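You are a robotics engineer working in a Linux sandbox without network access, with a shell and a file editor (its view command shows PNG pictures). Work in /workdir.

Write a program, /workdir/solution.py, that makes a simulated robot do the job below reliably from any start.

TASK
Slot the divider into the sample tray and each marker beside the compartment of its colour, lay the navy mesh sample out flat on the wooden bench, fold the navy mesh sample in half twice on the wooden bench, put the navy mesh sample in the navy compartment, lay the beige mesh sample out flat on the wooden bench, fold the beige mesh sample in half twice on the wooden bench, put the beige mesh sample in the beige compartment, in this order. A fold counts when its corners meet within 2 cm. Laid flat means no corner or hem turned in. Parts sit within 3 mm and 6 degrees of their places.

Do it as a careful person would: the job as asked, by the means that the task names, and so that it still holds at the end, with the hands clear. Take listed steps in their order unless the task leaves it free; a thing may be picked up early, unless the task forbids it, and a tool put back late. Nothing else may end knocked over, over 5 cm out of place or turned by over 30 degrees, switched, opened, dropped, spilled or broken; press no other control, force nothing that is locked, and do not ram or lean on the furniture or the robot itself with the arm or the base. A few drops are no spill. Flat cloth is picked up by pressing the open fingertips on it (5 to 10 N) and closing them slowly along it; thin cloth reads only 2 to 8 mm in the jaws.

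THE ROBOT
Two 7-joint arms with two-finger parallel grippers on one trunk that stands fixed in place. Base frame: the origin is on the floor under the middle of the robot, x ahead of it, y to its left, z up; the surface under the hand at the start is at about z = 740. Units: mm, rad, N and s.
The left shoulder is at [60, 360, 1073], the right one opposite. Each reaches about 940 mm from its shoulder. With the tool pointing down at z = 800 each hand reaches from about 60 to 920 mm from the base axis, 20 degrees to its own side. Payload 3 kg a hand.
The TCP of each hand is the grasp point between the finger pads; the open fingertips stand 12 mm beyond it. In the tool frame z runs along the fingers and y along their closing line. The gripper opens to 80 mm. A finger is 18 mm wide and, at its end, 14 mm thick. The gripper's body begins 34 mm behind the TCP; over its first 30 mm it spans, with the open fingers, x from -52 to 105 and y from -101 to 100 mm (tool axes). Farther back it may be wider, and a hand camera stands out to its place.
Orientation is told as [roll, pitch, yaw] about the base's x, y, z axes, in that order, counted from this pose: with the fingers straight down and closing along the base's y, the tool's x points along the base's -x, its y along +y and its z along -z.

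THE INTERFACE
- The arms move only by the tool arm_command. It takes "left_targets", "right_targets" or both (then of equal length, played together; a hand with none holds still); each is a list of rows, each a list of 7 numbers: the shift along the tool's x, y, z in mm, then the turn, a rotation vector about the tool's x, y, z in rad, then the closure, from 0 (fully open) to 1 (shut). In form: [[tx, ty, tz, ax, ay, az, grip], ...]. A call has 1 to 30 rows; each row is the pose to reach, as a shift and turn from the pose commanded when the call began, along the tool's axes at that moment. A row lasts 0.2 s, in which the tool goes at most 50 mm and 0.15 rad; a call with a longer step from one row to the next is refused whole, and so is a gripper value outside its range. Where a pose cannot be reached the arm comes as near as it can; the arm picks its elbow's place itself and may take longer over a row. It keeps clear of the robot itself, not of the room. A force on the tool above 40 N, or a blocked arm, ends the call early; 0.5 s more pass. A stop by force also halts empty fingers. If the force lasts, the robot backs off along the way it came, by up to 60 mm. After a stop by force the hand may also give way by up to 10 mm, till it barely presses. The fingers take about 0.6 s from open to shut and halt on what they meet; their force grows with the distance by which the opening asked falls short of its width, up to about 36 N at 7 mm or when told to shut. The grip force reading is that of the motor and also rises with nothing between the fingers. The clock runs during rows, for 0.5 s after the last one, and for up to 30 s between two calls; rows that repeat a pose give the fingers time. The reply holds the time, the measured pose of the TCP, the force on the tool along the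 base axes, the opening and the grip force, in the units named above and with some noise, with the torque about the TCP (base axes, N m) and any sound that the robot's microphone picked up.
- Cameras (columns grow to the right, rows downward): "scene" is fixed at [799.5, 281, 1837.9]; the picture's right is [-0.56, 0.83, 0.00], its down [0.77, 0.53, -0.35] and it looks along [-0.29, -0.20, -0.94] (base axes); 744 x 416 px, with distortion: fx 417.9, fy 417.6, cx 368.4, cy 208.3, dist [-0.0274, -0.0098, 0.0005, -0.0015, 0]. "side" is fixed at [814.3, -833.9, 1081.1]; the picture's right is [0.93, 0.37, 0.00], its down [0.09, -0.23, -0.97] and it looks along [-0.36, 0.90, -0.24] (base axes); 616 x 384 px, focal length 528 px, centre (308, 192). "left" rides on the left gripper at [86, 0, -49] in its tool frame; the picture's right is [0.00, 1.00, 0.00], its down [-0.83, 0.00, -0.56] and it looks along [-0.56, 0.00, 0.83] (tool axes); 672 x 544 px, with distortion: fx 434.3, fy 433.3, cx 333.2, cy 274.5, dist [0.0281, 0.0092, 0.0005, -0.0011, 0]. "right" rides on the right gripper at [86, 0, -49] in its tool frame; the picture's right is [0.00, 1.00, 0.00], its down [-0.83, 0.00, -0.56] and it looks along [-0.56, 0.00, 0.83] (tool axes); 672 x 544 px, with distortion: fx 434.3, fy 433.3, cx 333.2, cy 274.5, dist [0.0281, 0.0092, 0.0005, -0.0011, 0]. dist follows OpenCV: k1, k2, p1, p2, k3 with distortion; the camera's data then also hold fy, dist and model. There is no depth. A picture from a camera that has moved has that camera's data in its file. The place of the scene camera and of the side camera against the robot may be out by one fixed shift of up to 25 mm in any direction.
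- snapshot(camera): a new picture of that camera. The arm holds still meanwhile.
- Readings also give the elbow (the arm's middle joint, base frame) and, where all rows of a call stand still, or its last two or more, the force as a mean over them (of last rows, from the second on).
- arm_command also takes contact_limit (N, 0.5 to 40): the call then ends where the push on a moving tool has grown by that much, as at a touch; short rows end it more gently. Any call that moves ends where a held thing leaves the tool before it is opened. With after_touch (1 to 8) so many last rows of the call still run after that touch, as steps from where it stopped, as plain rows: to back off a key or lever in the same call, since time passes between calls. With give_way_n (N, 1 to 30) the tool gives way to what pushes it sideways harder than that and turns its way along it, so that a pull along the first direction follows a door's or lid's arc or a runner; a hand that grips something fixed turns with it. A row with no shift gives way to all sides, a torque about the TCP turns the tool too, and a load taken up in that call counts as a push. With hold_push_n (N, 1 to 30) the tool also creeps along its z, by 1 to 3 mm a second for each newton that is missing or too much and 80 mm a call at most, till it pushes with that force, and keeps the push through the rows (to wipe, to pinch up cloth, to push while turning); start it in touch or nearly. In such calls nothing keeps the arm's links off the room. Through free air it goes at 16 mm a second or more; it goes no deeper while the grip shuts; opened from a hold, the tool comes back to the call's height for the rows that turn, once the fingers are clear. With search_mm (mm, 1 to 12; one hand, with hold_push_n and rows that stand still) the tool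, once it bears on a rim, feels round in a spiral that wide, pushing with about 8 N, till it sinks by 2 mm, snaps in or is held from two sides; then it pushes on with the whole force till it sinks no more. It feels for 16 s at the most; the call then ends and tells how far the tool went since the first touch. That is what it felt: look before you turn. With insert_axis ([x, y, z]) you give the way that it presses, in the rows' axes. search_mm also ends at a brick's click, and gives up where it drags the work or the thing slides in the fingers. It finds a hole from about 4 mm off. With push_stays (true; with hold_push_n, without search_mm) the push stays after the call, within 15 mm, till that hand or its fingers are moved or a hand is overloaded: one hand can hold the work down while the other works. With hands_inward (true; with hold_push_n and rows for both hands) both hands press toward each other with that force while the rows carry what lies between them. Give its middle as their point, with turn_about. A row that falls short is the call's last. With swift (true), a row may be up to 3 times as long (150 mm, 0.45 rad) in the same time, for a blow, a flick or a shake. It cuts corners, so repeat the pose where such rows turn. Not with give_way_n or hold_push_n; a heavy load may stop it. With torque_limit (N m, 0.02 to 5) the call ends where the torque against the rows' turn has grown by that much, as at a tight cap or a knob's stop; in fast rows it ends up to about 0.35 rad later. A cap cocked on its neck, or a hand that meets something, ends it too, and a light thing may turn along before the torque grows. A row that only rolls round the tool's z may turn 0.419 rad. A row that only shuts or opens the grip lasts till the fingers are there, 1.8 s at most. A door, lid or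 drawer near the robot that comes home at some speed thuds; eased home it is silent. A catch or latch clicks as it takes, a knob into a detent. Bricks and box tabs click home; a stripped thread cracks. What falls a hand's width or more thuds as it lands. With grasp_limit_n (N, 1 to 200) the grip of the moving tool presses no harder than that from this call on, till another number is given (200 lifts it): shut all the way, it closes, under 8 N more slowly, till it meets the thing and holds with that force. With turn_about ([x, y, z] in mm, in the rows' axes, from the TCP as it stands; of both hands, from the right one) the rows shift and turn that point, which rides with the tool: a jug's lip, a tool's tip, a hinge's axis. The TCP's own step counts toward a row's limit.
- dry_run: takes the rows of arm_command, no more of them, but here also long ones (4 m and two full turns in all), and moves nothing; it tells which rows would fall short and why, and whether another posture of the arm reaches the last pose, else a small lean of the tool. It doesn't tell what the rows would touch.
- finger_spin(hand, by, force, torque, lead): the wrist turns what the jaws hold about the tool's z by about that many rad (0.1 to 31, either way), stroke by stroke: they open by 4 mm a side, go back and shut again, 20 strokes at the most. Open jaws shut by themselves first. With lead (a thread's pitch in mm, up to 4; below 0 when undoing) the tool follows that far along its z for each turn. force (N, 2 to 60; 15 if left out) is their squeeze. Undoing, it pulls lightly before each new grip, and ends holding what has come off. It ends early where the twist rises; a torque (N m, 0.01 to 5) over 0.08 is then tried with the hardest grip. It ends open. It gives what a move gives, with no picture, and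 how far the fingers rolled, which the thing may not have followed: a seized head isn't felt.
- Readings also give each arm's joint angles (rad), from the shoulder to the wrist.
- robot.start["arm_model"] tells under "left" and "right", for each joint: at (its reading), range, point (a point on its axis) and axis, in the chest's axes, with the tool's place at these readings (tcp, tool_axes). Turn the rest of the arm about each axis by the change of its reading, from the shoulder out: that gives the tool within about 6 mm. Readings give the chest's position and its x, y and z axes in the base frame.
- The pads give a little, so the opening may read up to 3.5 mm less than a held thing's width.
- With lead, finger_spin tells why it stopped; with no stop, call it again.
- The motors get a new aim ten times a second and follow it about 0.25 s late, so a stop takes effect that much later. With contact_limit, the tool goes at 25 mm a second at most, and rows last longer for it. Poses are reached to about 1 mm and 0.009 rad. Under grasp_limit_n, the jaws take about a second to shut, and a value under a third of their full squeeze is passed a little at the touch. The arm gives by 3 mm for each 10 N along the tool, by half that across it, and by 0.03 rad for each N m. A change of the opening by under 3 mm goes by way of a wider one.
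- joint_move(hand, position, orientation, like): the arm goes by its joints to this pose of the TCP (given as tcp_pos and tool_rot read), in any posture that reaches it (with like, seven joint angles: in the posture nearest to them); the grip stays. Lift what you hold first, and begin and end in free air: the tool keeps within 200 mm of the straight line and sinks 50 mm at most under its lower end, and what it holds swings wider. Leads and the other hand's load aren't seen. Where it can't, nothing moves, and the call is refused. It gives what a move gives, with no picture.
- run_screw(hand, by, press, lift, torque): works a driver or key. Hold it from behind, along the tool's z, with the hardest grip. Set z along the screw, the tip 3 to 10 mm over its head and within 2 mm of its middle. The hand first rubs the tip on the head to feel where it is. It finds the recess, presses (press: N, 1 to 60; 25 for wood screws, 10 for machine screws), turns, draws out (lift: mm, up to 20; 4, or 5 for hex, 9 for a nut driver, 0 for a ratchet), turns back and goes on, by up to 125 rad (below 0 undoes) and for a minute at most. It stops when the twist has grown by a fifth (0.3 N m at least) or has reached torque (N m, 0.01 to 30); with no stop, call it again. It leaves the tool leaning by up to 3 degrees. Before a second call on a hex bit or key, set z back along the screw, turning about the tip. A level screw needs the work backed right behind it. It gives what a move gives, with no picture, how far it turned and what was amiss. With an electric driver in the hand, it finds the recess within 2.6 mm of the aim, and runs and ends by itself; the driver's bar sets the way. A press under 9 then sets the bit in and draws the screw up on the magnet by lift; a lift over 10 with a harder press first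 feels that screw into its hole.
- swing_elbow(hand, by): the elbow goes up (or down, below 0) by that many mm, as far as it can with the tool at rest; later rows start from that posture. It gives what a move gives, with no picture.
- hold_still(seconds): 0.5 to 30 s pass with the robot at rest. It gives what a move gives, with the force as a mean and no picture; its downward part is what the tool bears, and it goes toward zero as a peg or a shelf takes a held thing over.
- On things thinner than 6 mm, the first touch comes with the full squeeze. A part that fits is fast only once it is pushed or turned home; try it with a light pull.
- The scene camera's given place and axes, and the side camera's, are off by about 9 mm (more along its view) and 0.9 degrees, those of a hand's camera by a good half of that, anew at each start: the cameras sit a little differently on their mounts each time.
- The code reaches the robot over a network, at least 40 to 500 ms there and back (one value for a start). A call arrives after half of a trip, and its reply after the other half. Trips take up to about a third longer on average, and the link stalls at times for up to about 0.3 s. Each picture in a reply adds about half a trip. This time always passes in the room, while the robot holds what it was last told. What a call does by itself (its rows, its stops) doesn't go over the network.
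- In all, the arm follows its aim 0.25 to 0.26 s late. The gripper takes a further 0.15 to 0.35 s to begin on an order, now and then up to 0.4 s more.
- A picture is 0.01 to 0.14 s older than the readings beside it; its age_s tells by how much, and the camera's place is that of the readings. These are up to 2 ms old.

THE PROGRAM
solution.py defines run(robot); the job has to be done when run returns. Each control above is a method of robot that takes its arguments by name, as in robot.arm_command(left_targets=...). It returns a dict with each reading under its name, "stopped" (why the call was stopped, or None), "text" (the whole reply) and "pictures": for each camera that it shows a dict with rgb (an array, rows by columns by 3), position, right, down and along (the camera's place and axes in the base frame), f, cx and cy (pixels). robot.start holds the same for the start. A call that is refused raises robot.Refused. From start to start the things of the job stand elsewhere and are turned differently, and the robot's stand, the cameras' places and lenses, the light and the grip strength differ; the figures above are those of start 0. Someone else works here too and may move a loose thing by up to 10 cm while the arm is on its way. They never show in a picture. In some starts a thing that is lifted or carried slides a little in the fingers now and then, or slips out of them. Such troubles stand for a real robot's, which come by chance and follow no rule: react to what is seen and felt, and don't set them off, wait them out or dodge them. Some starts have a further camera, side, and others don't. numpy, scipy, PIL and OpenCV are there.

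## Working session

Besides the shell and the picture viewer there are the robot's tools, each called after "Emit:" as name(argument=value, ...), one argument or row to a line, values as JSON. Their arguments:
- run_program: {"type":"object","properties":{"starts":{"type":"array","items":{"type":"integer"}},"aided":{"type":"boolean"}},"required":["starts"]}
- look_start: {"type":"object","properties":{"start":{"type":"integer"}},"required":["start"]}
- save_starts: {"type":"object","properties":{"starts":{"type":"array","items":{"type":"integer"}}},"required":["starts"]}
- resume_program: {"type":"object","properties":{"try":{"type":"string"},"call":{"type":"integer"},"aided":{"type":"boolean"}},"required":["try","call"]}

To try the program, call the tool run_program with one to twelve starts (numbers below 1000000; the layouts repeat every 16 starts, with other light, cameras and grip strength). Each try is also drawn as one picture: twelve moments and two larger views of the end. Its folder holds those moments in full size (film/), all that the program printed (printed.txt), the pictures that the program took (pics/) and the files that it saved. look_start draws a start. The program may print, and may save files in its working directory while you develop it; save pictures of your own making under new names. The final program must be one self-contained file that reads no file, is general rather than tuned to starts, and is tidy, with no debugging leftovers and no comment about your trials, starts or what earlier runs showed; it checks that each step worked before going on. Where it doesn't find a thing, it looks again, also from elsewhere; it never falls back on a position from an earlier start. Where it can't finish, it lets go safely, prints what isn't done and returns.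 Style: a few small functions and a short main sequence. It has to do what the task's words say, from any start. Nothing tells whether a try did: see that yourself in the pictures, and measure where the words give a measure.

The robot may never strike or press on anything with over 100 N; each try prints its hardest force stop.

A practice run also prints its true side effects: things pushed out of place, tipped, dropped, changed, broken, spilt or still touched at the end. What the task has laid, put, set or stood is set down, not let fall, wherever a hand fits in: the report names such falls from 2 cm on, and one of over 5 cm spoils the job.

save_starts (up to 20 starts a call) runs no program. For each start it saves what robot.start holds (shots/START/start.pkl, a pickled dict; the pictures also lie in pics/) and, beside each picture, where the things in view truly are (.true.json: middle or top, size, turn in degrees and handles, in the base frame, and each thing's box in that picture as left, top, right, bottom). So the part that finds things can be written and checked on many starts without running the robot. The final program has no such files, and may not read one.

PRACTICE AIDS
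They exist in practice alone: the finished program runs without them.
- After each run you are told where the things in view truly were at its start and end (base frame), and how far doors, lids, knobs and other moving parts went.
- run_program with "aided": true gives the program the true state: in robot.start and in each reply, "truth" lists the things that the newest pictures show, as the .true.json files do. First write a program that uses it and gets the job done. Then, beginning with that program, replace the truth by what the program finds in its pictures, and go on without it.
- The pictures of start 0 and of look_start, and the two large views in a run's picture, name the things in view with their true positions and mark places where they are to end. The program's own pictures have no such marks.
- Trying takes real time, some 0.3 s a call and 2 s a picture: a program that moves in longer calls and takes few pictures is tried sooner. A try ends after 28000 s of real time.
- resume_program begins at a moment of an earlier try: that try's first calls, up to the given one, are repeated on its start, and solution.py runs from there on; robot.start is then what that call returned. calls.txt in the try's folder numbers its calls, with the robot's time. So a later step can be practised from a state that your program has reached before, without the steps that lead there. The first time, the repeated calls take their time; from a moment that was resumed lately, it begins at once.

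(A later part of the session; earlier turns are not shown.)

```bash
cd /workdir; cat lib/60_cloth.py
```

```text
# ---------------------------------------------------------------- seeing the samples

LONG, SHORT = 378.0, 291.0      # a sample's hems
PITCH = 5.6                     # from thread to thread of its weave


def grown(mask, by):
    """A mask widened by so many pixels, or narrowed if that is below 0."""
    disc = cv2.getStructuringElement(cv2.MORPH_ELLIPSE, (2 * abs(by) + 1,) * 2)
    return (cv2.dilate if by > 0 else cv2.erode)(mask.astype(np.uint8), disc) > 0


def largest(mask):
    labels, _ = ndimage.label(mask)
    return mask & (labels == np.bincount(labels[mask], minlength=1).argmax())


def unit(direction):
    return heading(bearing(direction))


class Corner(NamedTuple):
    point: np.ndarray
    legs: np.ndarray        # along its two edges; the second is a quarter turn to the left of the first
    clear: float            # how far from the corner the cloth is smooth and its edges straight
    run: int                # its place along the outline, which runs anticlockwise
    smooth: np.ndarray      # for each leg, whether a pinch along it would find smooth cloth


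class Sample:
    """A mesh sample as one picture shows it, redrawn from straight above at a pixel for each millimetre."""

    def __init__(self, views, colour, centre, reach=330, z=BENCH + 3):
        self.views, view = views, views[0]
        self.origin, steps = vec(centre[0] - reach, centre[1] - reach, z), np.arange(2 * reach)
        pixels = view.pixels(self.origin + lattice(steps, steps, [0])).reshape(2 * reach, -1, 2).astype(np.float32)
        self.seen = view.shows(pixels)
        rgb = blur(view.rgb, 0.4 * view.inner[0, 0] / np.linalg.norm(view.place - at(centre, z)))
        rgb = np.clip(cv2.remap(rgb, pixels, None, cv2.INTER_CUBIC, borderMode=cv2.BORDER_REPLICATE), 0, 255)
        self.tone = np.log((rgb + 12) / (280 - rgb))
        self.weave, self.twist, bare = self.find_weave()
        blueness = blur(np.log((rgb[..., 2] + 12) / (rgb[..., 0] + 12)), 2)
        blue = blueness - np.median(blueness[bare] if bare.any() else blueness) > 0.4
        self.mask = self.find_mask(grown(blue, -2) if colour == "navy" else ~grown(blue, 6), bare | (blue != (colour == "navy")))
        self.area = self.mask.sum()
        if self.area:
            ring = max(cv2.findContours(self.mask.astype(np.uint8), cv2.RETR_EXTERNAL, cv2.CHAIN_APPROX_NONE)[0], key=len)[:, 0]
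            run = np.r_[0, np.cumsum(np.linalg.norm(np.diff(ring, axis=0), axis=1))]
            self.outline = self.origin + np.stack([np.interp(np.arange(run[-1]), run, k) for k in (ring[:, 1], ring[:, 0], 0 * run)], 1)
            self.middle = self.origin + [*ndimage.center_of_mass(self.mask), 0]
            self.cut = self.value(ndimage.binary_erosion(self.seen, iterations=12), self.outline) < 0.5
            self.whole = not self.cut.any()
        self.corners = self.find_corners() if self.area > 2000 else []

    def value(self, image, points):
        return sample(image.astype(np.float32), (points - self.origin)[..., 1::-1])

    def box(self):
        """The least rectangle round the outline: its middle, its axes and its sides, the longer first."""
        middle, sides, degrees = cv2.minAreaRect(self.outline[:, :2].astype(np.float32))
        angle = wrap(np.radians(degrees) + (sides[0] < sides[1]) * np.pi / 2, np.pi, np.pi / 2)
        return at(middle, BENCH), heading(angle), heading(angle - np.pi / 2), max(sides), min(sides)

    def is_flat(self):
        """Whether it shows four corners, its hems at full length between them, its full area and no hump."""
        corners = np.array([corner.point for corner in self.corners])
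        if len(corners) != 4:
            return False
        hems = np.sort(np.linalg.norm(corners - np.roll(corners, 1, 0), axis=1))
        usual, highest = np.percentile(self.height[grown(self.mask, -4)], [50, 99.9])
        return np.abs(hems - [SHORT, SHORT, LONG, LONG]).max() < 16 and self.area > 0.97 * LONG * SHORT and highest < usual + 9

    def is_folded(self):
        """Whether it is a rectangle of half its area or less."""
        *_, length, width = self.box()
        return 0.8 * length * width < self.area < 0.6 * LONG * SHORT

    def outer_corner(self, point, legs):
        """The corner near a point that all layers together make, or None."""
        rim = (self.outline[~self.cut] - point) @ legs.T
        rim = rim[(abs(rim) < 45).all(1)]
        return at(point + np.percentile(rim, 8, axis=0) @ legs, self.origin[2]) if len(rim) > 40 else None

    def lifted(self, points, inward=0):
        """The true places of points of the drawing, going by the heights there or a step inward."""
        eye, z = self.views[0].camera()[0], self.value(self.height, points + inward)[..., None]
        return eye + (points - eye) * (z - eye[2]) / (self.origin[2] - eye[2])

    def top_corner(self, point, legs, below=np.inf):
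        """The top layer's corner near a point: the innermost square step in the heights, down to less than below."""
        insets = np.arange(-25, 50)
        points, score = at(point, self.origin[2]) + lattice(insets, insets) @ legs, 3
        for leg, inward in (legs, legs[::-1]):
            lines = points[:, None, None] + np.arange(5, 36, 5)[:, None] * (leg + np.linspace(-0.24, 0.24, 7)[:, None, None] * inward)
            outer, inner, deep = (self.value(self.height, lines + inward * step) for step in (-3, 3, 9))
            steps = np.clip(inner - outer - np.maximum(deep - inner, 0), -1, 3) * (outer < below)
            score = np.minimum(score, steps.mean(2).max(1))
        labels, count = ndimage.label(score.reshape(len(insets), -1) > 1.7)
        corners = [points[labels.ravel() == label + 1] for label in range(count)]
        corners = [near[near @ legs.sum(0) > (near @ legs.sum(0)).max() - 6].mean(0) for near in corners if len(near) > 4]
        corner = max(corners, key=lambda corner: corner @ legs.sum(0), default=None)
        return None if corner is None else self.lifted(corner, 6 * legs.sum(0))

    def long_hems(self):
        """Pairs of corners with a long hem between them; seen from that hem, the left one comes first."""
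        return [(a, b) for a, b in zip(self.corners, self.corners[1:] + self.corners[:1])
                if -55 < (b.run - a.run) % len(self.outline) - LONG < 45 and a.smooth[0] and b.smooth[1]]

    def smooth(self, points, directions, reach):
        """Which of these lines, given by their middles, run over one layer of smooth cloth."""
        lines = points[:, None] + directions[:, None] * np.linspace(-reach, reach, 13)[:, None]
        twist = np.hypot(*(self.value(part(4 * self.twist), lines).mean(1) for part in (np.cos, np.sin)))
        return (self.value(self.weave * self.mask, lines).min(1) > 2) & (twist > 0.8)

    def sweep_heights(self, levels):
        """How badly the pictures agree at each pixel, were the cloth at each of these heights."""
        eye, costs = self.views[0].camera()[0], []
        for z in levels:
            scale = (z - eye[2]) / (self.origin[2] - eye[2])
            plane = np.c_[[0, scale, 0], [scale, 0, 0], eye + (self.origin - eye) * scale]
            first, *others = (cv2.warpPerspective(view.detail, view.camera()[1] @ (plane - np.outer(view.camera()[0], UP)), self.mask.shape,
                                                  flags=cv2.WARP_INVERSE_MAP | cv2.INTER_CUBIC) for view in self.views)
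            costs.append(blur(sum((other - first) ** 2 for other in others), 2))
        return np.array(costs)

    @cached_property
    def height(self):
        """The z of the cloth at each pixel."""
        levels = np.arange(BENCH - 8, BENCH + 76, 2)
        costs = self.sweep_heights(levels)
        best = costs.argmin(0).clip(1, len(levels) - 2)
        below, here, above = (np.take_along_axis(costs, best[None] + k, 0)[0] for k in (-1, 0, 1))
        height = levels[best] + np.clip((below - above) / (below - 2 * here + above + 1e-6), -2, 2)
        return np.where(self.mask, cv2.medianBlur(height.astype(np.float32), 5), BENCH)

    def find_weave(self):
        """How clearly threads cross at each pixel, their direction up to a quarter turn, and where all is smooth."""
        grey = self.tone.mean(2)
        grey -= blur(grey, 2.5)
        x, y = np.indices(grey.shape, np.float32) * np.float32(2 * np.pi / PITCH)
        angles, waves = np.arange(12, dtype=np.float32) * np.float32(np.pi / 12), []
        for angle in angles:
            phase = x * np.cos(angle) + y * np.sin(angle)
            waves.append(np.hypot(blur(grey * np.cos(phase), 4), blur(grey * np.sin(phase), 4)))
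        waves = np.array(waves)
        crossed, floor = np.minimum(waves[:6], waves[6:]), np.sort(waves, 0)[3]
        noise = np.percentile(floor[self.seen], 30)
        twist = np.angle(np.tensordot(np.exp(4j * angles[:6]), crossed ** 2, 1)) / 4
        return blur(crossed.max(0), 2) / (blur(floor, 3) + 1.3 * noise) * self.seen, twist, self.seen & (waves.max(0) < 5 * noise)

    def find_mask(self, coloured, other):
        """The largest woven patch of the right colour, out to the sharpest edge round it."""
        woven = grown(grown(coloured & (self.weave > 3), -4), 4)
        patch = largest(ndimage.binary_fill_holes(grown(woven, 14)))
        inside = grown(patch, -14) & coloured
        outside = ~grown(patch, 10) | (other & ~grown(inside, 4)) | ~self.seen
        smooth = blur(self.tone, 1.6)
        slope = np.hypot(*(np.linalg.norm(np.gradient(smooth, axis=k), axis=2) for k in (0, 1)))
        cost = (np.sqrt(slope / slope.max()) * 60000).astype(np.uint16)
        return largest(flood(cost, grown(inside, -4), outside))

    def find_corners(self):
        """The square corners of the outline whose edges run with the weave."""
        ring, corners = self.outline, []
        ahead, behind = np.roll(ring, -25, 0) - ring, np.roll(ring, 25, 0) - ring
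        bend = np.linalg.norm(ahead + behind, axis=1) * self.value(self.mask, ring + (ahead + behind) / 4)
        for i in np.flatnonzero((bend > 22) & ~self.cut & (bend == ndimage.maximum_filter1d(bend, 50, mode="wrap"))):
            sides = [ring[(i + way * np.arange(6, 120)) % len(ring)] for way in (1, -1)]
            legs = np.array([unit(side[25:40].mean(0) - side[:15].mean(0)) for side in sides])
            normals = np.cross(UP, legs)[:, :2]
            if abs(legs[0] @ legs[1]) > 0.3:
                continue
            point = at(np.linalg.solve(normals, [normal @ side[:30, :2].mean(0) for normal, side in zip(normals, sides)]), ring[0, 2])
            legs = np.array([heading(bearing(legs.sum(0)) + turn) for turn in (-np.pi / 4, np.pi / 4)])
            twist = self.twist[tuple((point + legs.sum(0) * 20 - self.origin)[:2].astype(int).clip(0, len(self.twist) - 1))]
            straight = [np.argmax(np.r_[abs(np.cross(leg, side - point)[:, 2]) > 3 + np.arange(114) / 8, True]) + 6
                        for leg, side in zip(legs, sides)]
            steps = lattice(*[np.arange(14, 120, 4)] * 2)
            rough = self.value(self.weave, point + steps @ legs) < 2
            clear = min(*straight, steps[rough].sum(1).min(initial=120))
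            if abs(wrap(twist - bearing(legs[0]), np.pi / 2)) < 0.2 and clear > 40:
                smooth = self.smooth(point + [[40, 22], [22, 40]] @ legs, legs, 24)
                corners.append(Corner(self.lifted(point, 10 * legs.sum(0)) if self.views[1:] else point, legs, clear, i, smooth))
        return corners


def flood(cost, inside, outside):
    """Where the flood from inside arrives first, when both floods rise through the costs."""
    for level in np.percentile(cost[~inside & ~outside], np.linspace(4, 100, 25)) if inside.any() else ():
        low = (cost <= level)
        for _ in range(6):
            inside = inside | (grown(inside, 1) & low & ~outside)
            outside = outside | (grown(outside, 1) & low & ~inside)
    return inside
```

```bash
cd /workdir; cat lib/70_fold.py exp/f2.py
```

```text
# ---------------------------------------------------------------- pinching cloth

P = dict(press=3, inward=12, try2=[(64, 6, 62, 9), (58, 6, 68, 9), (52, 8, 72, 10)], try4=[(55, 14, 78, 12)] * 3, short2=12, bias2=1, open4=0, tol1=14, tol2=16, tol3=18)
SHUT = 1.2
READING = {0: (2.2, 30), 1: (2.2, 7.2), 2: (7, 15), 4: (11, 30)}     # the jaws' opening with so many layers pinched


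class Pinch(NamedTuple):
    point: np.ndarray       # where the open fingers come down
    yaw: float
    gap: float
    slide: np.ndarray       # the hand moves by this while it shuts, so that the inner finger stays put
    edges: np.ndarray = None    # a point on each edge of the corner that it goes by


def corner_pinch(corner, leg, yaw):
    """A pinch that closes along one leg of a corner, with the hand turned near to a yaw."""
    hem, side = corner.legs[leg], corner.legs[1 - leg]
    return Pinch(corner.point + 40 * hem + 15 * side, wrap(bearing(hem) - np.pi / 2, np.pi, yaw), 50, 19 * hem,
                 corner.point + 25 * corner.legs)


def all_pinches(sample, missed):
    """Pinches at the corners and at smooth places near the outline, each with its worth; none near a missed one."""
    pinches = [(100 + corner.clear, corner_pinch(corner, leg, 0)) for corner in sample.corners for leg in np.flatnonzero(corner.smooth)]
    spots = grid(sample.middle, 280, 14)
    depth = sample.value(ndimage.distance_transform_edt(sample.mask), spots)
    spots = spots[(depth > 22) & (depth < 60)]
    for yaw in np.arange(-3, 3) * np.pi / 6:
        smooth = spots[sample.smooth(spots, np.tile(heading(yaw + np.pi / 2), (len(spots), 1)), 38)]
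        pinches += [(np.clip(4 * (BENCH + 20 - spot[2]), 0, 60), Pinch(spot, yaw, 56, np.zeros(3)))
                    for spot in (sample.lifted(smooth) if len(smooth) else ())]
    return [(worth, pinch) for worth, pinch in pinches if all(span(pinch.point, spot) > 35 for spot in missed)]


def bulk(yaw, direction):
    """How far a hand stands out from its TCP in a direction."""
    x, y, _ = direction @ tool(yaw)
    return max(101 * abs(y) + 52 * abs(x), 105 * x + 45 * abs(y))


class Folder:
    """Lays out, folds and stows the samples, on the bare part of the bench to the left of the tray."""

    def __init__(self, cell):
        self.cell, self.arms = cell, cell.arms
        self.random = np.random.default_rng(0)
        rim = cell.tray[0] + lattice([-205, 205], [-155, 155], [0]) @ cell.tray[1].T
        self.side = rim[:, 1].max() + 245
        self.front = self.find_front(rim[:, 0].min())
        self.middle = vec(self.front + 207, self.side, BENCH)
        self.arms.parking["left"][:2] = self.front + 120, self.side + 440
        self.last_seen = {"navy": self.middle + [-30, 280, 0], "beige": self.middle + [260, 320, 0]}
        # An arm cannot fold tighter than 345 mm from its shoulder; nearer than that, the hands lean outward.
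        aside = np.clip(self.arms.shoulder("left")[1] - abs(self.side) - 150, 0, 345)
        short = np.sqrt(345 ** 2 - aside ** 2) + self.arms.shoulder("left")[0] - self.front - 72
        self.lean = np.clip(short / 207, 0, 0.35)
        self.grips = {}
        log('zone', self.front, self.side, self.lean)

    def find_front(self, beyond):
        """The x of the bench's front edge: the first long line on the robot's side of a given x."""
        line, xs = Shape([(vec(0, -300, 0), vec(0, 300, 0), UP, UP)], 8), np.arange(beyond - 15, beyond - 300, -1.0)
        for back in (0, 100, -60):
            view = self.arms.look("right", vec(beyond - back, self.side - 150, BENCH), 500, 0.05)
            if view:
                scores = line.score([view], *combine(lattice(xs, [self.side - 150], [BENCH]), yawed(np.arange(-3, 4) / 100)))
                scores = scores.reshape(len(xs), -1).max(1)
                if scores.max() > 0.55:
                    first = np.argmax(scores > 0.55)
                    return xs[first + scores[first:first + 6].argmax()]
        raise Trouble("the bench's edge was not found")

    def scan(self, colour, spot, distance, reach, yaw=0.0):
        """What pictures from above a spot show of a sample, or None."""
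        hand = "left" if spot[1] > self.side - 60 else "right"
        self.arms.park(OTHER[hand])
        views = self.arms.scan(hand, spot, distance, 0.12, -SIDE[hand] * yaw)
        sample = views and Sample(views, colour, spot, reach, spot[2])
        if sample and sample.area > 2000:
            show(sample, colour)
            return sample
        return None

    def see(self, colour, distance=490, height=3):
        """The whole sample from above; looks where it was last, then all over the bench."""
        spots = sorted(lattice((self.front + 150, self.front + 420), self.side + np.arange(-700, 400, 330), [BENCH]),
                       key=lambda spot: span(spot, self.last_seen[colour]))
        for spot in [self.last_seen[colour]] + spots:
            for far, yaw in ((distance, 0), (500, 0), (500, 1.3), (600, 0)):
                sample = self.scan(colour, at(spot, BENCH + height), far, 330, yaw)
                if not sample:
                    break
                centred = far > 450 and span(spot, sample.middle) < 40
                spot = self.last_seen[colour] = sample.middle
                if sample.whole or centred:
                    return sample
        raise Trouble(f"the {colour} sample was not found")

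    def grip(self, yaw):
        return tool(yaw, self.lean * np.cos(yaw))

    def can_pinch(self, pinches):
        return all(pinch.point[0] - abs(np.sin(pinch.yaw)) * pinch.gap / 2 > self.front + 12
                   and self.arms.reaches(hand, at(pinch.point, z), self.grip(pinch.yaw))
                   for hand, pinch in pinches.items() for z in (BENCH + TIP, BENCH + 130))

    def keeps_arms_apart(self, pinches):
        return self.arms.apart({hand: (at(pinch.point, BENCH + TIP), self.grip(pinch.yaw)) for hand, pinch in pinches.items()}) > 222

    def holding(self):
        return [hand for hand in HANDS if self.arms.gap[hand] < SHUT + 0.1 and self.arms.width(hand) > READING[0][0]]

    def still_there(self, hand, pinch, colour):
        """Whether a look from just above shows the cloth where it is to be pinched."""
        near = Sample([self.arms.photo(hand)], colour, pinch.point, 130, pinch.point[2])
        if pinch.edges is None or not near.area:
            return near.value(near.mask, grid(pinch.point, 20, 10)).mean() > 0.3
        off = [np.linalg.norm((near.outline - point)[:, :2], axis=1).min() for point in pinch.edges]
        log('still', hand, np.array(off))
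        return max(off) < 14

    def pinch(self, pinches, colour, force=6, layers=0):
        """Presses the open fingertips on the cloth and closes them along it.

        Tells whether every hand holds it, and by that many layers if a number is given.
        """
        arms, between = self.arms, np.mean([pinch.point for pinch in pinches.values()], 0)
        for hand in HANDS:
            if hand not in pinches or any(span(arms.pos(hand), pinches[other].point) < 300 for other in pinches if other != hand):
                arms.park(hand)
        axes = {hand: tool(pinch.yaw) if layers > 1 else self.grip(pinch.yaw) for hand, pinch in pinches.items()}
        for hand, pinch in pinches.items():
            if not any(arms.travel(hand, at(pinch.point + (pinch.point - between) * spread + [30, 0, 0], BENCH + 220), axes[hand])
                       for spread in (0.35, 0)):
                return False

        def over(height):
            return {hand: at(pinch.point, BENCH + height) - axes[hand][:, 2] * TIP for hand, pinch in pinches.items()}

        arms.glide({hand: [(pos - [20 * (layers > 1), 0, 0], axes[hand], 80)] for hand, pos in over(120).items()})
        if not all(self.still_there(hand, pinch, colour) for hand, pinch in pinches.items()):
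            return False
        arms.glide({hand: [(pos, axes[hand], pinches[hand].gap)] for hand, pos in over(33).items()}, step=20)
        arms.glide({hand: [(pos, axes[hand])] for hand, pos in over(5 + 9 * self.lean).items()}, step=5, contact_limit=4)
        arms.glide({hand: [(None,)] for hand in pinches}, rows=4, hold_push_n=force)
        arms.glide({hand: [(arms.pos(hand) + pinch.slide, None, SHUT)] for hand, pinch in pinches.items()}, rows=14, hold_push_n=force)
        log('pinched', [arms.width(hand) for hand in pinches], [arms.pos(hand).round().tolist() for hand in pinches], force, layers)
        if all(READING[layers][0] < arms.width(hand) < READING[layers][1] for hand in pinches):
            return True
        self.unpinch({hand: -pinch.slide for hand, pinch in pinches.items()}, max(pinch.gap for pinch in pinches.values()), 3)
        return False

    def release(self, hands, gap=50):
        """Opens the fingers and lifts the hands off."""
        arms = self.arms
        arms.glide({hand: [(None, None, gap)] for hand in hands})
        arms.glide({hand: [(arms.pos(hand) + UP * 30,), (arms.pos(hand) + UP * 170, None, 80)] for hand in hands}, step=25)

    def unpinch(self, slides, gap, force):
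        """The pinch in reverse: presses the fingertips on the cloth and opens them along it, which draws the pleat out."""
        arms = self.arms
        arms.glide({hand: [(None,)] for hand in slides}, rows=4, hold_push_n=force)
        arms.glide({hand: [(arms.pos(hand) + slide, None, gap)] for hand, slide in slides.items()}, rows=12, hold_push_n=force)
        self.release(slides, gap)

    def set_down(self):
        """Lays the sample on the bench from wherever the hands hold it, and lets go."""
        arms = self.arms
        for goal in (self.middle + [80, 0, 0], self.middle, None, None):
            hands = self.holding()
            for hand in HANDS:
                if hand not in hands and arms.gap[hand] < 40:
                    arms.move(hand, gap=80)
                    arms.park(hand)
            if not hands:
                return
            between = np.mean([arms.pos(hand) for hand in hands], 0)
            shift = at(between if goal is None else goal, BENCH + 32) - between
            if arms.glide({hand: [(arms.pos(hand) + shift * [0.8, 0.8, 0.5],), (arms.pos(hand) + shift,)] for hand in hands}, step=25) \
                    and all(arms.pos(hand)[2] < BENCH + 45 for hand in hands):
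                break
        self.release(hands)

    # ------------------------------------------------------------ both hands together

    def width(self):
        return span(self.arms.pos("left"), self.arms.pos("right"))

    def sweep(self, way, width, aside=0, step=32, **options):
        """Takes both hands, side by side, through places given from the middle of the bare place, outward and up."""
        self.arms.glide({hand: [(self.middle + [x, aside + SIDE[hand] * width / 2, z], self.grips[hand]) for x, z in way] for hand in HANDS},
                        step=step, **options)
        return len(self.holding()) == 2 and all(abs(self.arms.pos(hand)[2] - BENCH - way[-1][1]) < 12 for hand in HANDS)

    def hang(self, pinches, place, aside=0):
        """Lifts the cloth in both hands and draws it taut; returns how far apart they are then, or 0 if one lost it."""
        arms, width = self.arms, self.width()
        start, angle = (arms.pos("left") + arms.pos("right")) / 2, bearing(arms.pos("left") - arms.pos("right"))
        shift, turn, ways = self.middle + [place[0], aside, place[1]] - start, wrap(np.pi / 2 - angle), {}
        for hand, pinch in pinches.items():
            yaw = 0 if abs(pinch.yaw + turn) < 0.5 else pinch.yaw + turn
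            ways[hand] = [(start + shift * [u, u, rise] + heading(angle + turn * u) * SIDE[hand] * width / 2,
                           spin([0, self.lean * u, 0]) @ tool(pinch.yaw + (yaw - pinch.yaw) * u, self.lean * np.cos(pinch.yaw) * (1 - u)))
                          for u, rise in ((0, 0.1), (0.3, 0.45), (0.65, 0.8), (1, 1))]
            self.grips[hand] = ways[hand][-1][1]
        held = arms.glide(ways, step=32) and len(self.holding()) == 2 and self.sweep([place], 470, aside, step=4, contact_limit=2.5)
        log('taut', held, width, self.width())
        return self.width() - 6 if held else 0

    def land(self, middle, along, forward, width):
        """Sets a long hem down: inward, so that the corners trail outward, then by the pinch in reverse."""
        arms, axes = self.arms, self.grip(bearing(along) - np.pi / 2)

        def pose(hand, half, height, short=0):
            return at(middle + along * SIDE[hand] * half - forward * short, BENCH + height) - axes[:, 2] * TIP, axes

        half = width / 2
        arms.glide({hand: [pose(hand, half + 2, 40, 14), pose(hand, half - P['inward'], 18, 2), pose(hand, half + 1, 11)]
                    for hand in HANDS}, step=6)
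        self.unpinch({hand: along * SIDE[hand] * 20 for hand in HANDS}, 50, P['press'])

    # ------------------------------------------------------------ laying flat

    def hem_pinches(self, sample, ways, missed=()):
        """Pinches for the ends of a long hem, and the first of these ways (1 is outward) that it can be laid by it."""
        for way in ways:
            for a, b in sample.long_hems():
                (left, left_leg), (right, right_leg) = [(a, 0), (b, 1)][::-way]
                yaw = wrap(bearing(left.point - right.point) - np.pi / 2)
                pinches = {"left": corner_pinch(left, left_leg, yaw), "right": corner_pinch(right, right_leg, yaw)}
                fresh = all(sum(span(pinch.point, spot) < 20 for spot in missed) < 2 for pinch in pinches.values())
                if abs(yaw) < 1.3 and fresh and self.can_pinch(pinches) and self.keeps_arms_apart(pinches):
                    return pinches, way
        return None, 0

    def wide_pinches(self, sample, missed, whim):
        """Pinches far apart for both hands, at corners as far as there are any, or None."""
        choices = all_pinches(sample, missed)
        if not choices:
            return None
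        points = np.array([pinch.point for _, pinch in choices])
        worths = [worth for worth, _ in choices] + whim * np.sin(points @ heading(self.random.uniform(0, 7)) / 40 + self.random.uniform(0, 7))
        lengths = np.linalg.norm(points - points[:, None], axis=2)
        scores = (lengths + worths + worths[:, None]) * (lengths > 225) * (points[:, None, 1] - points[:, 1] > 0.3 * lengths)
        far, close = {hand: [] for hand in HANDS}, []
        for index in np.argsort(-scores, None)[:min(6000, np.count_nonzero(scores))]:
            pair = dict(zip(HANDS, (choices[k][1] for k in divmod(index, len(choices)))))
            across = unit(pair["left"].point - pair["right"].point)
            pair = {hand: pinch._replace(yaw=wrap(pinch.yaw, np.pi, bearing(across) - np.pi / 2 - 0.6 * SIDE[hand]))
                    for hand, pinch in pair.items()}
            room = span(*(pinch.point + pinch.slide for pinch in pair.values()))
            way = pair["left"].point - pair["right"].point
            if (room > 12 + sum(bulk(pinch.yaw, -SIDE[hand] * across) for hand, pinch in pair.items())
                    and all(span(pinch.point, spot) > 12 for hand, pinch in pair.items() for spot in far[hand])
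                    and all(span(way, other) > 12 for other in close)):
                failing = [hand for hand in HANDS if not self.can_pinch({hand: pair[hand]})]
                if failing:
                    far[failing[0]].append(pair[failing[0]].point)
                elif self.keeps_arms_apart(pair):
                    return pair
                else:
                    close.append(way)
        return None

    def drag(self, sample, colour, missed):
        """Draws the sample by one hand onto the bare place; one that is there or folded is first lifted till it hangs."""
        arms, way = self.arms, self.middle - sample.middle
        low = way[1] < -200 and not sample.is_folded()
        way = unit(way) if span(way) > 150 else heading(self.random.choice([-1, 1]) * np.pi / 2)
        goal = at(self.middle + way * [100, 170, 0], BENCH + 28)
        choices = sorted(all_pinches(sample, missed), key=lambda choice: -choice[1].point @ way * low - choice[0])
        if sample.is_folded():
            choices.insert(0, (0, Pinch(sample.middle + [*self.random.uniform(-20, 10, 2), 0], 0, 44, np.zeros(3))))
        for _, pinch in choices[:60]:
            for hand in sorted(HANDS, key=lambda hand: span(arms.shoulder(hand), pinch.point)):
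                if self.can_pinch({hand: pinch}) and arms.reaches(hand, goal, self.grip(pinch.yaw)):
                    log('drag', hand, low, pinch.point, goal)
                    if not self.pinch({hand: pinch}, colour, 5):
                        return [pinch.point]
                    start = arms.pos(hand)
                    middle = [start + UP * 20, at((start + goal) / 2, BENCH + 70)] if low else \
                        [start + UP * 380, at(self.middle - way * [60, 190, 0], BENCH + 420)]
                    if arms.glide({hand: [(pos,) for pos in (*middle, goal)]}, step=30) and arms.pos(hand)[2] < BENCH + 45:
                        self.release([hand])
                    self.set_down()
                    self.last_seen[colour] = self.middle
                    return []
        if not missed:
            raise Trouble(f"the {colour} sample is out of reach")
        return []

    def lay_flat(self, colour):
        """Spreads the sample out; returns the pinches for the hem by which it can be folded."""
        way, missed, spreads = 1, [], 0
        for _ in range(24):
            sample = self.see(colour)
            near, _ = self.hem_pinches(sample, [-1], missed)
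            if near and sample.is_flat() and span(sample.middle, self.middle) < 120:
                return near
            hem, way = self.hem_pinches(sample, [-way, way] if way else [-1, 1], missed)
            loose = span(sample.middle, self.middle) < 330 and spreads % 4 < 3 and not sample.is_folded()
            pinches = hem or (loose and self.wide_pinches(sample, missed, 25 * (spreads % 4)))
            log('lay', 'hem' if hem else 'wide' if pinches else 'drag', way)
            if not pinches:
                missed, spreads = missed + self.drag(sample, colour, missed), 0
            elif self.pinch(pinches, colour, 2.5 if hem and (sample.is_folded() or missed) else 6, 1 if hem else 0):
                width = self.hang(pinches, (-175 * way, 350) if hem else (-140, 390))
                if hem and abs(width - (LONG - 115)) < 22:
                    if self.sweep([(way * x, z) for x, z in ((-175, 320), (-145, 280), (10, 130), (110, 60))], width):
                        self.land(self.middle + [135 * way, 0, 0], vec(0, 1, 0), vec(way, 0, 0), width)
                elif width and self.sweep([(-170, 380), (-175, 320), (-110, 240), (15, 110), (120, 32)], width - 4):
                    self.release(HANDS)
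                self.set_down()
                self.last_seen[colour], missed, spreads = self.middle, [], spreads + (not hem)
            else:
                missed += [pinches[hand].point for hand in (HANDS if hem else [self.random.choice(HANDS)])]
        raise Trouble(f"the {colour} sample would not lie flat")

    # ------------------------------------------------------------ folding

    def corner_below(self, hand, colour):
        """The corner of the lower half that lies before a hand, or None."""
        spot = at(self.arms.pos(hand) + [-55, 50 * SIDE[hand], 0], BENCH + 3)
        near = Sample([self.arms.photo(hand)], colour, spot, 130)
        corners = [corner for corner in near.corners if span(corner.point, spot) < 55 and corner.legs.sum(0) @ [1, -SIDE[hand], 0] > 1.9]
        log('below', hand, [(corner.point - spot)[:2].round().tolist() for corner in corners])
        return min(corners, key=lambda corner: corner.point[0]).point if corners else None

    def inspect(self, colour, lower, legs, layers, floor=BENCH):
        """Looks at a fold's open corner: returns its outermost place, and how far the top layer is inside the lowest.

        Where the top layer hides the others, it goes by where they were seen before. None if the corner is not neat.
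        """
        near = self.scan(colour, at(lower + legs.sum(0) * 20, floor + 3.6 * layers), 230, 110)
        if not near or not grown(near.mask, -25).any():
            return None
        level = np.percentile(near.height[grown(near.mask, -25)], 20)
        top, outer = near.top_corner(lower, legs, level - 1.5 if layers == 2 else np.inf), near.outer_corner(lower, legs)
        if top is None or outer is None:
            log('inspect none', top, outer)
            return None
        top, outer = top - 3 * legs.sum(0), near.lifted(outer, 5 * legs.sum(0))
        beyond, expected = (top - outer) @ legs.T, (top - lower) @ legs.T
        hump = near.value(near.height, top + lattice(*[np.arange(6, 50, 4)] * 2) @ legs).max() - level
        log('inspect', layers, 's%02d' % NSHOW[0], 'beyond', beyond.round(), 'exp', expected.round(), 'hump', round(hump), 'z', round(top[2] - floor), round(level - floor))
        return (outer, np.where(beyond > 3, beyond, np.minimum(beyond, expected))) if hump < 8 + 3 * layers else None

    def fold_first(self, colour, hem):
        """Hangs the flat sample by its near hem, lays the lower half out and brings the hem back over it.

        Returns the strip's open corners, the left one first, or None if they do not meet.
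        """
        if not self.pinch(hem, colour):
            return None
        width = self.hang(hem, (-130, 310), 50)
        self.last_seen[colour] = self.middle + [50, 50, 0]
        if width and self.sweep([(-100, 305), (-50, 260), (75, 155), (60, 125), (25, 85)], width, 50, step=28):
            below = [self.corner_below(hand, colour) for hand in HANDS]
            if all(corner is not None for corner in below) and abs(span(*below) - LONG) < 15:
                along = unit(below[0] - below[1])
                across = np.cross(along, UP)
                self.land(np.mean(below, 0) + across * 13 + along * 3, along, -across, width)
                log('fold1', width, span(*below), *below)
                ends = [self.inspect(colour, corner, np.array([across, -SIDE[hand] * along]), 2) for hand, corner in zip(HANDS, below)]
                return [end[0] for end in ends] if all(end and span(end[1]) < P['tol1'] for end in ends) else None
            if self.sweep([(175, 320), (145, 280), (-10, 130), (-110, 60)], width):
                self.land(self.middle - [135, 0, 0], vec(0, 1, 0), vec(-1, 0, 0), width)
        self.set_down()
        return None

    def pinch_end(self, hand, colour, corner, legs, layers):
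        """Pinches all layers at the open end of a folded sample; returns the TCP's place along the corner's legs, or None."""
        for across, edge, gap, force in P['try%d' % layers]:
            slide = gap / 2 - 2.2 * layers
            pinch = Pinch(at(corner + [across, edge + gap / 2] @ legs, BENCH + 3.6 * layers), wrap(bearing(legs[0]), np.pi), gap,
                          legs[1] * slide, corner + 25 * legs)
            if self.pinch({hand: pinch}, colour, force, layers):
                return vec(across, edge + gap / 2 + slide)
            end = self.inspect(colour, corner, legs, layers)
            if not end or span(np.maximum(end[1], 0)) > P['tol%d' % (layers // 2)] or span(end[0], corner) > 25:
                break
            corner = end[0]
        return None

    def fold_second(self, colour, left, right):
        """Lays the strip's left half over its right half; returns the open corner and its legs, or None if the corners do not meet."""
        arms, along = self.arms, unit(left - right)
        legs = np.array([np.cross(along, UP), along])
        held = self.pinch_end("left", colour, left, legs * [[1], [-1]], 2)
        if held is None:
            return None
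        start, axes = arms.pos("left"), arms.axes("left")
        end = at(right + (held + [P['bias2'], P['short2']]) @ legs, start[2])
        self.last_seen[colour] = right + [75, 95] @ legs
        way = ((.04, 22), (.25, 76), (.5, 135), (.62, 122), (.76, 85), (.88, 48), (.96, 32), (1, 26))
        if not arms.glide({"left": [(start + (end - start) * share + UP * rise, axes) for share, rise in way]}, step=21) or not self.holding():
            self.set_down()
            return None
        self.release(["left"], 78)
        end = self.inspect(colour, right, legs, 4)
        log('fold2', end and (end[0] - right) @ legs.T)
        oblique(self, colour, right)
        return (end[0], legs) if end and span(end[1]) < P['tol2'] else None

    def stow(self, colour, corner, legs):
        """Takes the folded sample by its open end and lays it into its compartment; tells whether it lies there, still folded."""
        arms = self.arms
        self.cell.check_tray()
        centre, frame = self.cell.tray
        home = frame.T[:2] * np.sign(frame[0, 0])
        held = self.pinch_end("right", colour, corner, legs, 4)
        if held is None:
            return False
        start, axes = arms.pos("right"), tool(bearing(home[0]))
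        corner = centre + frame @ COMPARTMENT[colour] - [78, 90] @ home
        end = at(corner + held @ home, start[2] + 6)
        self.last_seen[colour] = corner + [75, 95] @ home
        way = [(start + legs[1] * along + UP * rise,) for along, rise in ((10, 40), (50, 140), (60, 210))]
        way += [(end + home[1] * along + UP * rise, axes) for along, rise in ((95, 210), (95, 128))]
        if not arms.glide({"right": way}, step=28) or not self.holding():
            self.set_down()
            return False
        keep(colour + 'hang', arms.photo("right"))
        arms.glide({"right": [(end + home[1] * along + UP * rise, axes) for along, rise in ((40, 62), (-6, 30), (2, 16), (0, 9))]}, step=14)
        gap = P['try4'][0][2] - P['open4']
        self.unpinch({"right": -home[1] * (gap / 2 - 9)}, gap, 4)
        sample = self.see(colour, 330, 20)
        inside = abs((sample.lifted(sample.outline[::10]) - centre) @ frame - COMPARTMENT[colour])[:, :2].max(0)
        end = self.inspect(colour, corner, home, 4, BENCH + 6)
        log('stowed', inside, np.percentile(sample.height[sample.mask], [20, 50, 99]) - BENCH, end and (end[0] - corner) @ home.T)
        oblique(self, colour, corner)
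        return bool(end) and span(np.maximum(end[1], 0)) < P['tol3'] and (inside < [100, 120]).all()
@guarded
def run(robot):
    global LIMIT; LIMIT = 3900
    k = startno()
    P.update(tol1=18, tol2=25, tol3=30, open4=[0, 0, 14][k % 3], try4=[[(55, 14, 78, 12), (42, 14, 74, 10), (60, 14, 78, 14), (48, 22, 78, 10)][k % 4]] * 3)
    log('P', P['try4'][0], P['open4'])
    c = Cell(robot); c.survey_tray(); c.survey_left()
    c.slot('divider', ['navy', 'beige']); c.slot('navy', ['beige']); c.slot('beige', [])
    log('RIGID', time.time() - robot.t0)
    f = Folder(c)
    for colour in ('navy', 'beige'):
        for attempt in range(5):
            hem = f.lay_flat(colour); log('FLAT', colour, time.time() - robot.t0)
            strip = f.fold_first(colour, hem); log('STRIP', bool(strip))
            stack = strip and f.fold_second(colour, *strip); log('STACK', bool(stack))
            if stack and f.stow(colour, *stack):
                log('STOWED', colour, time.time() - robot.t0); break
    for h in HANDS: c.arms.park(h)
    log('DONE')
```

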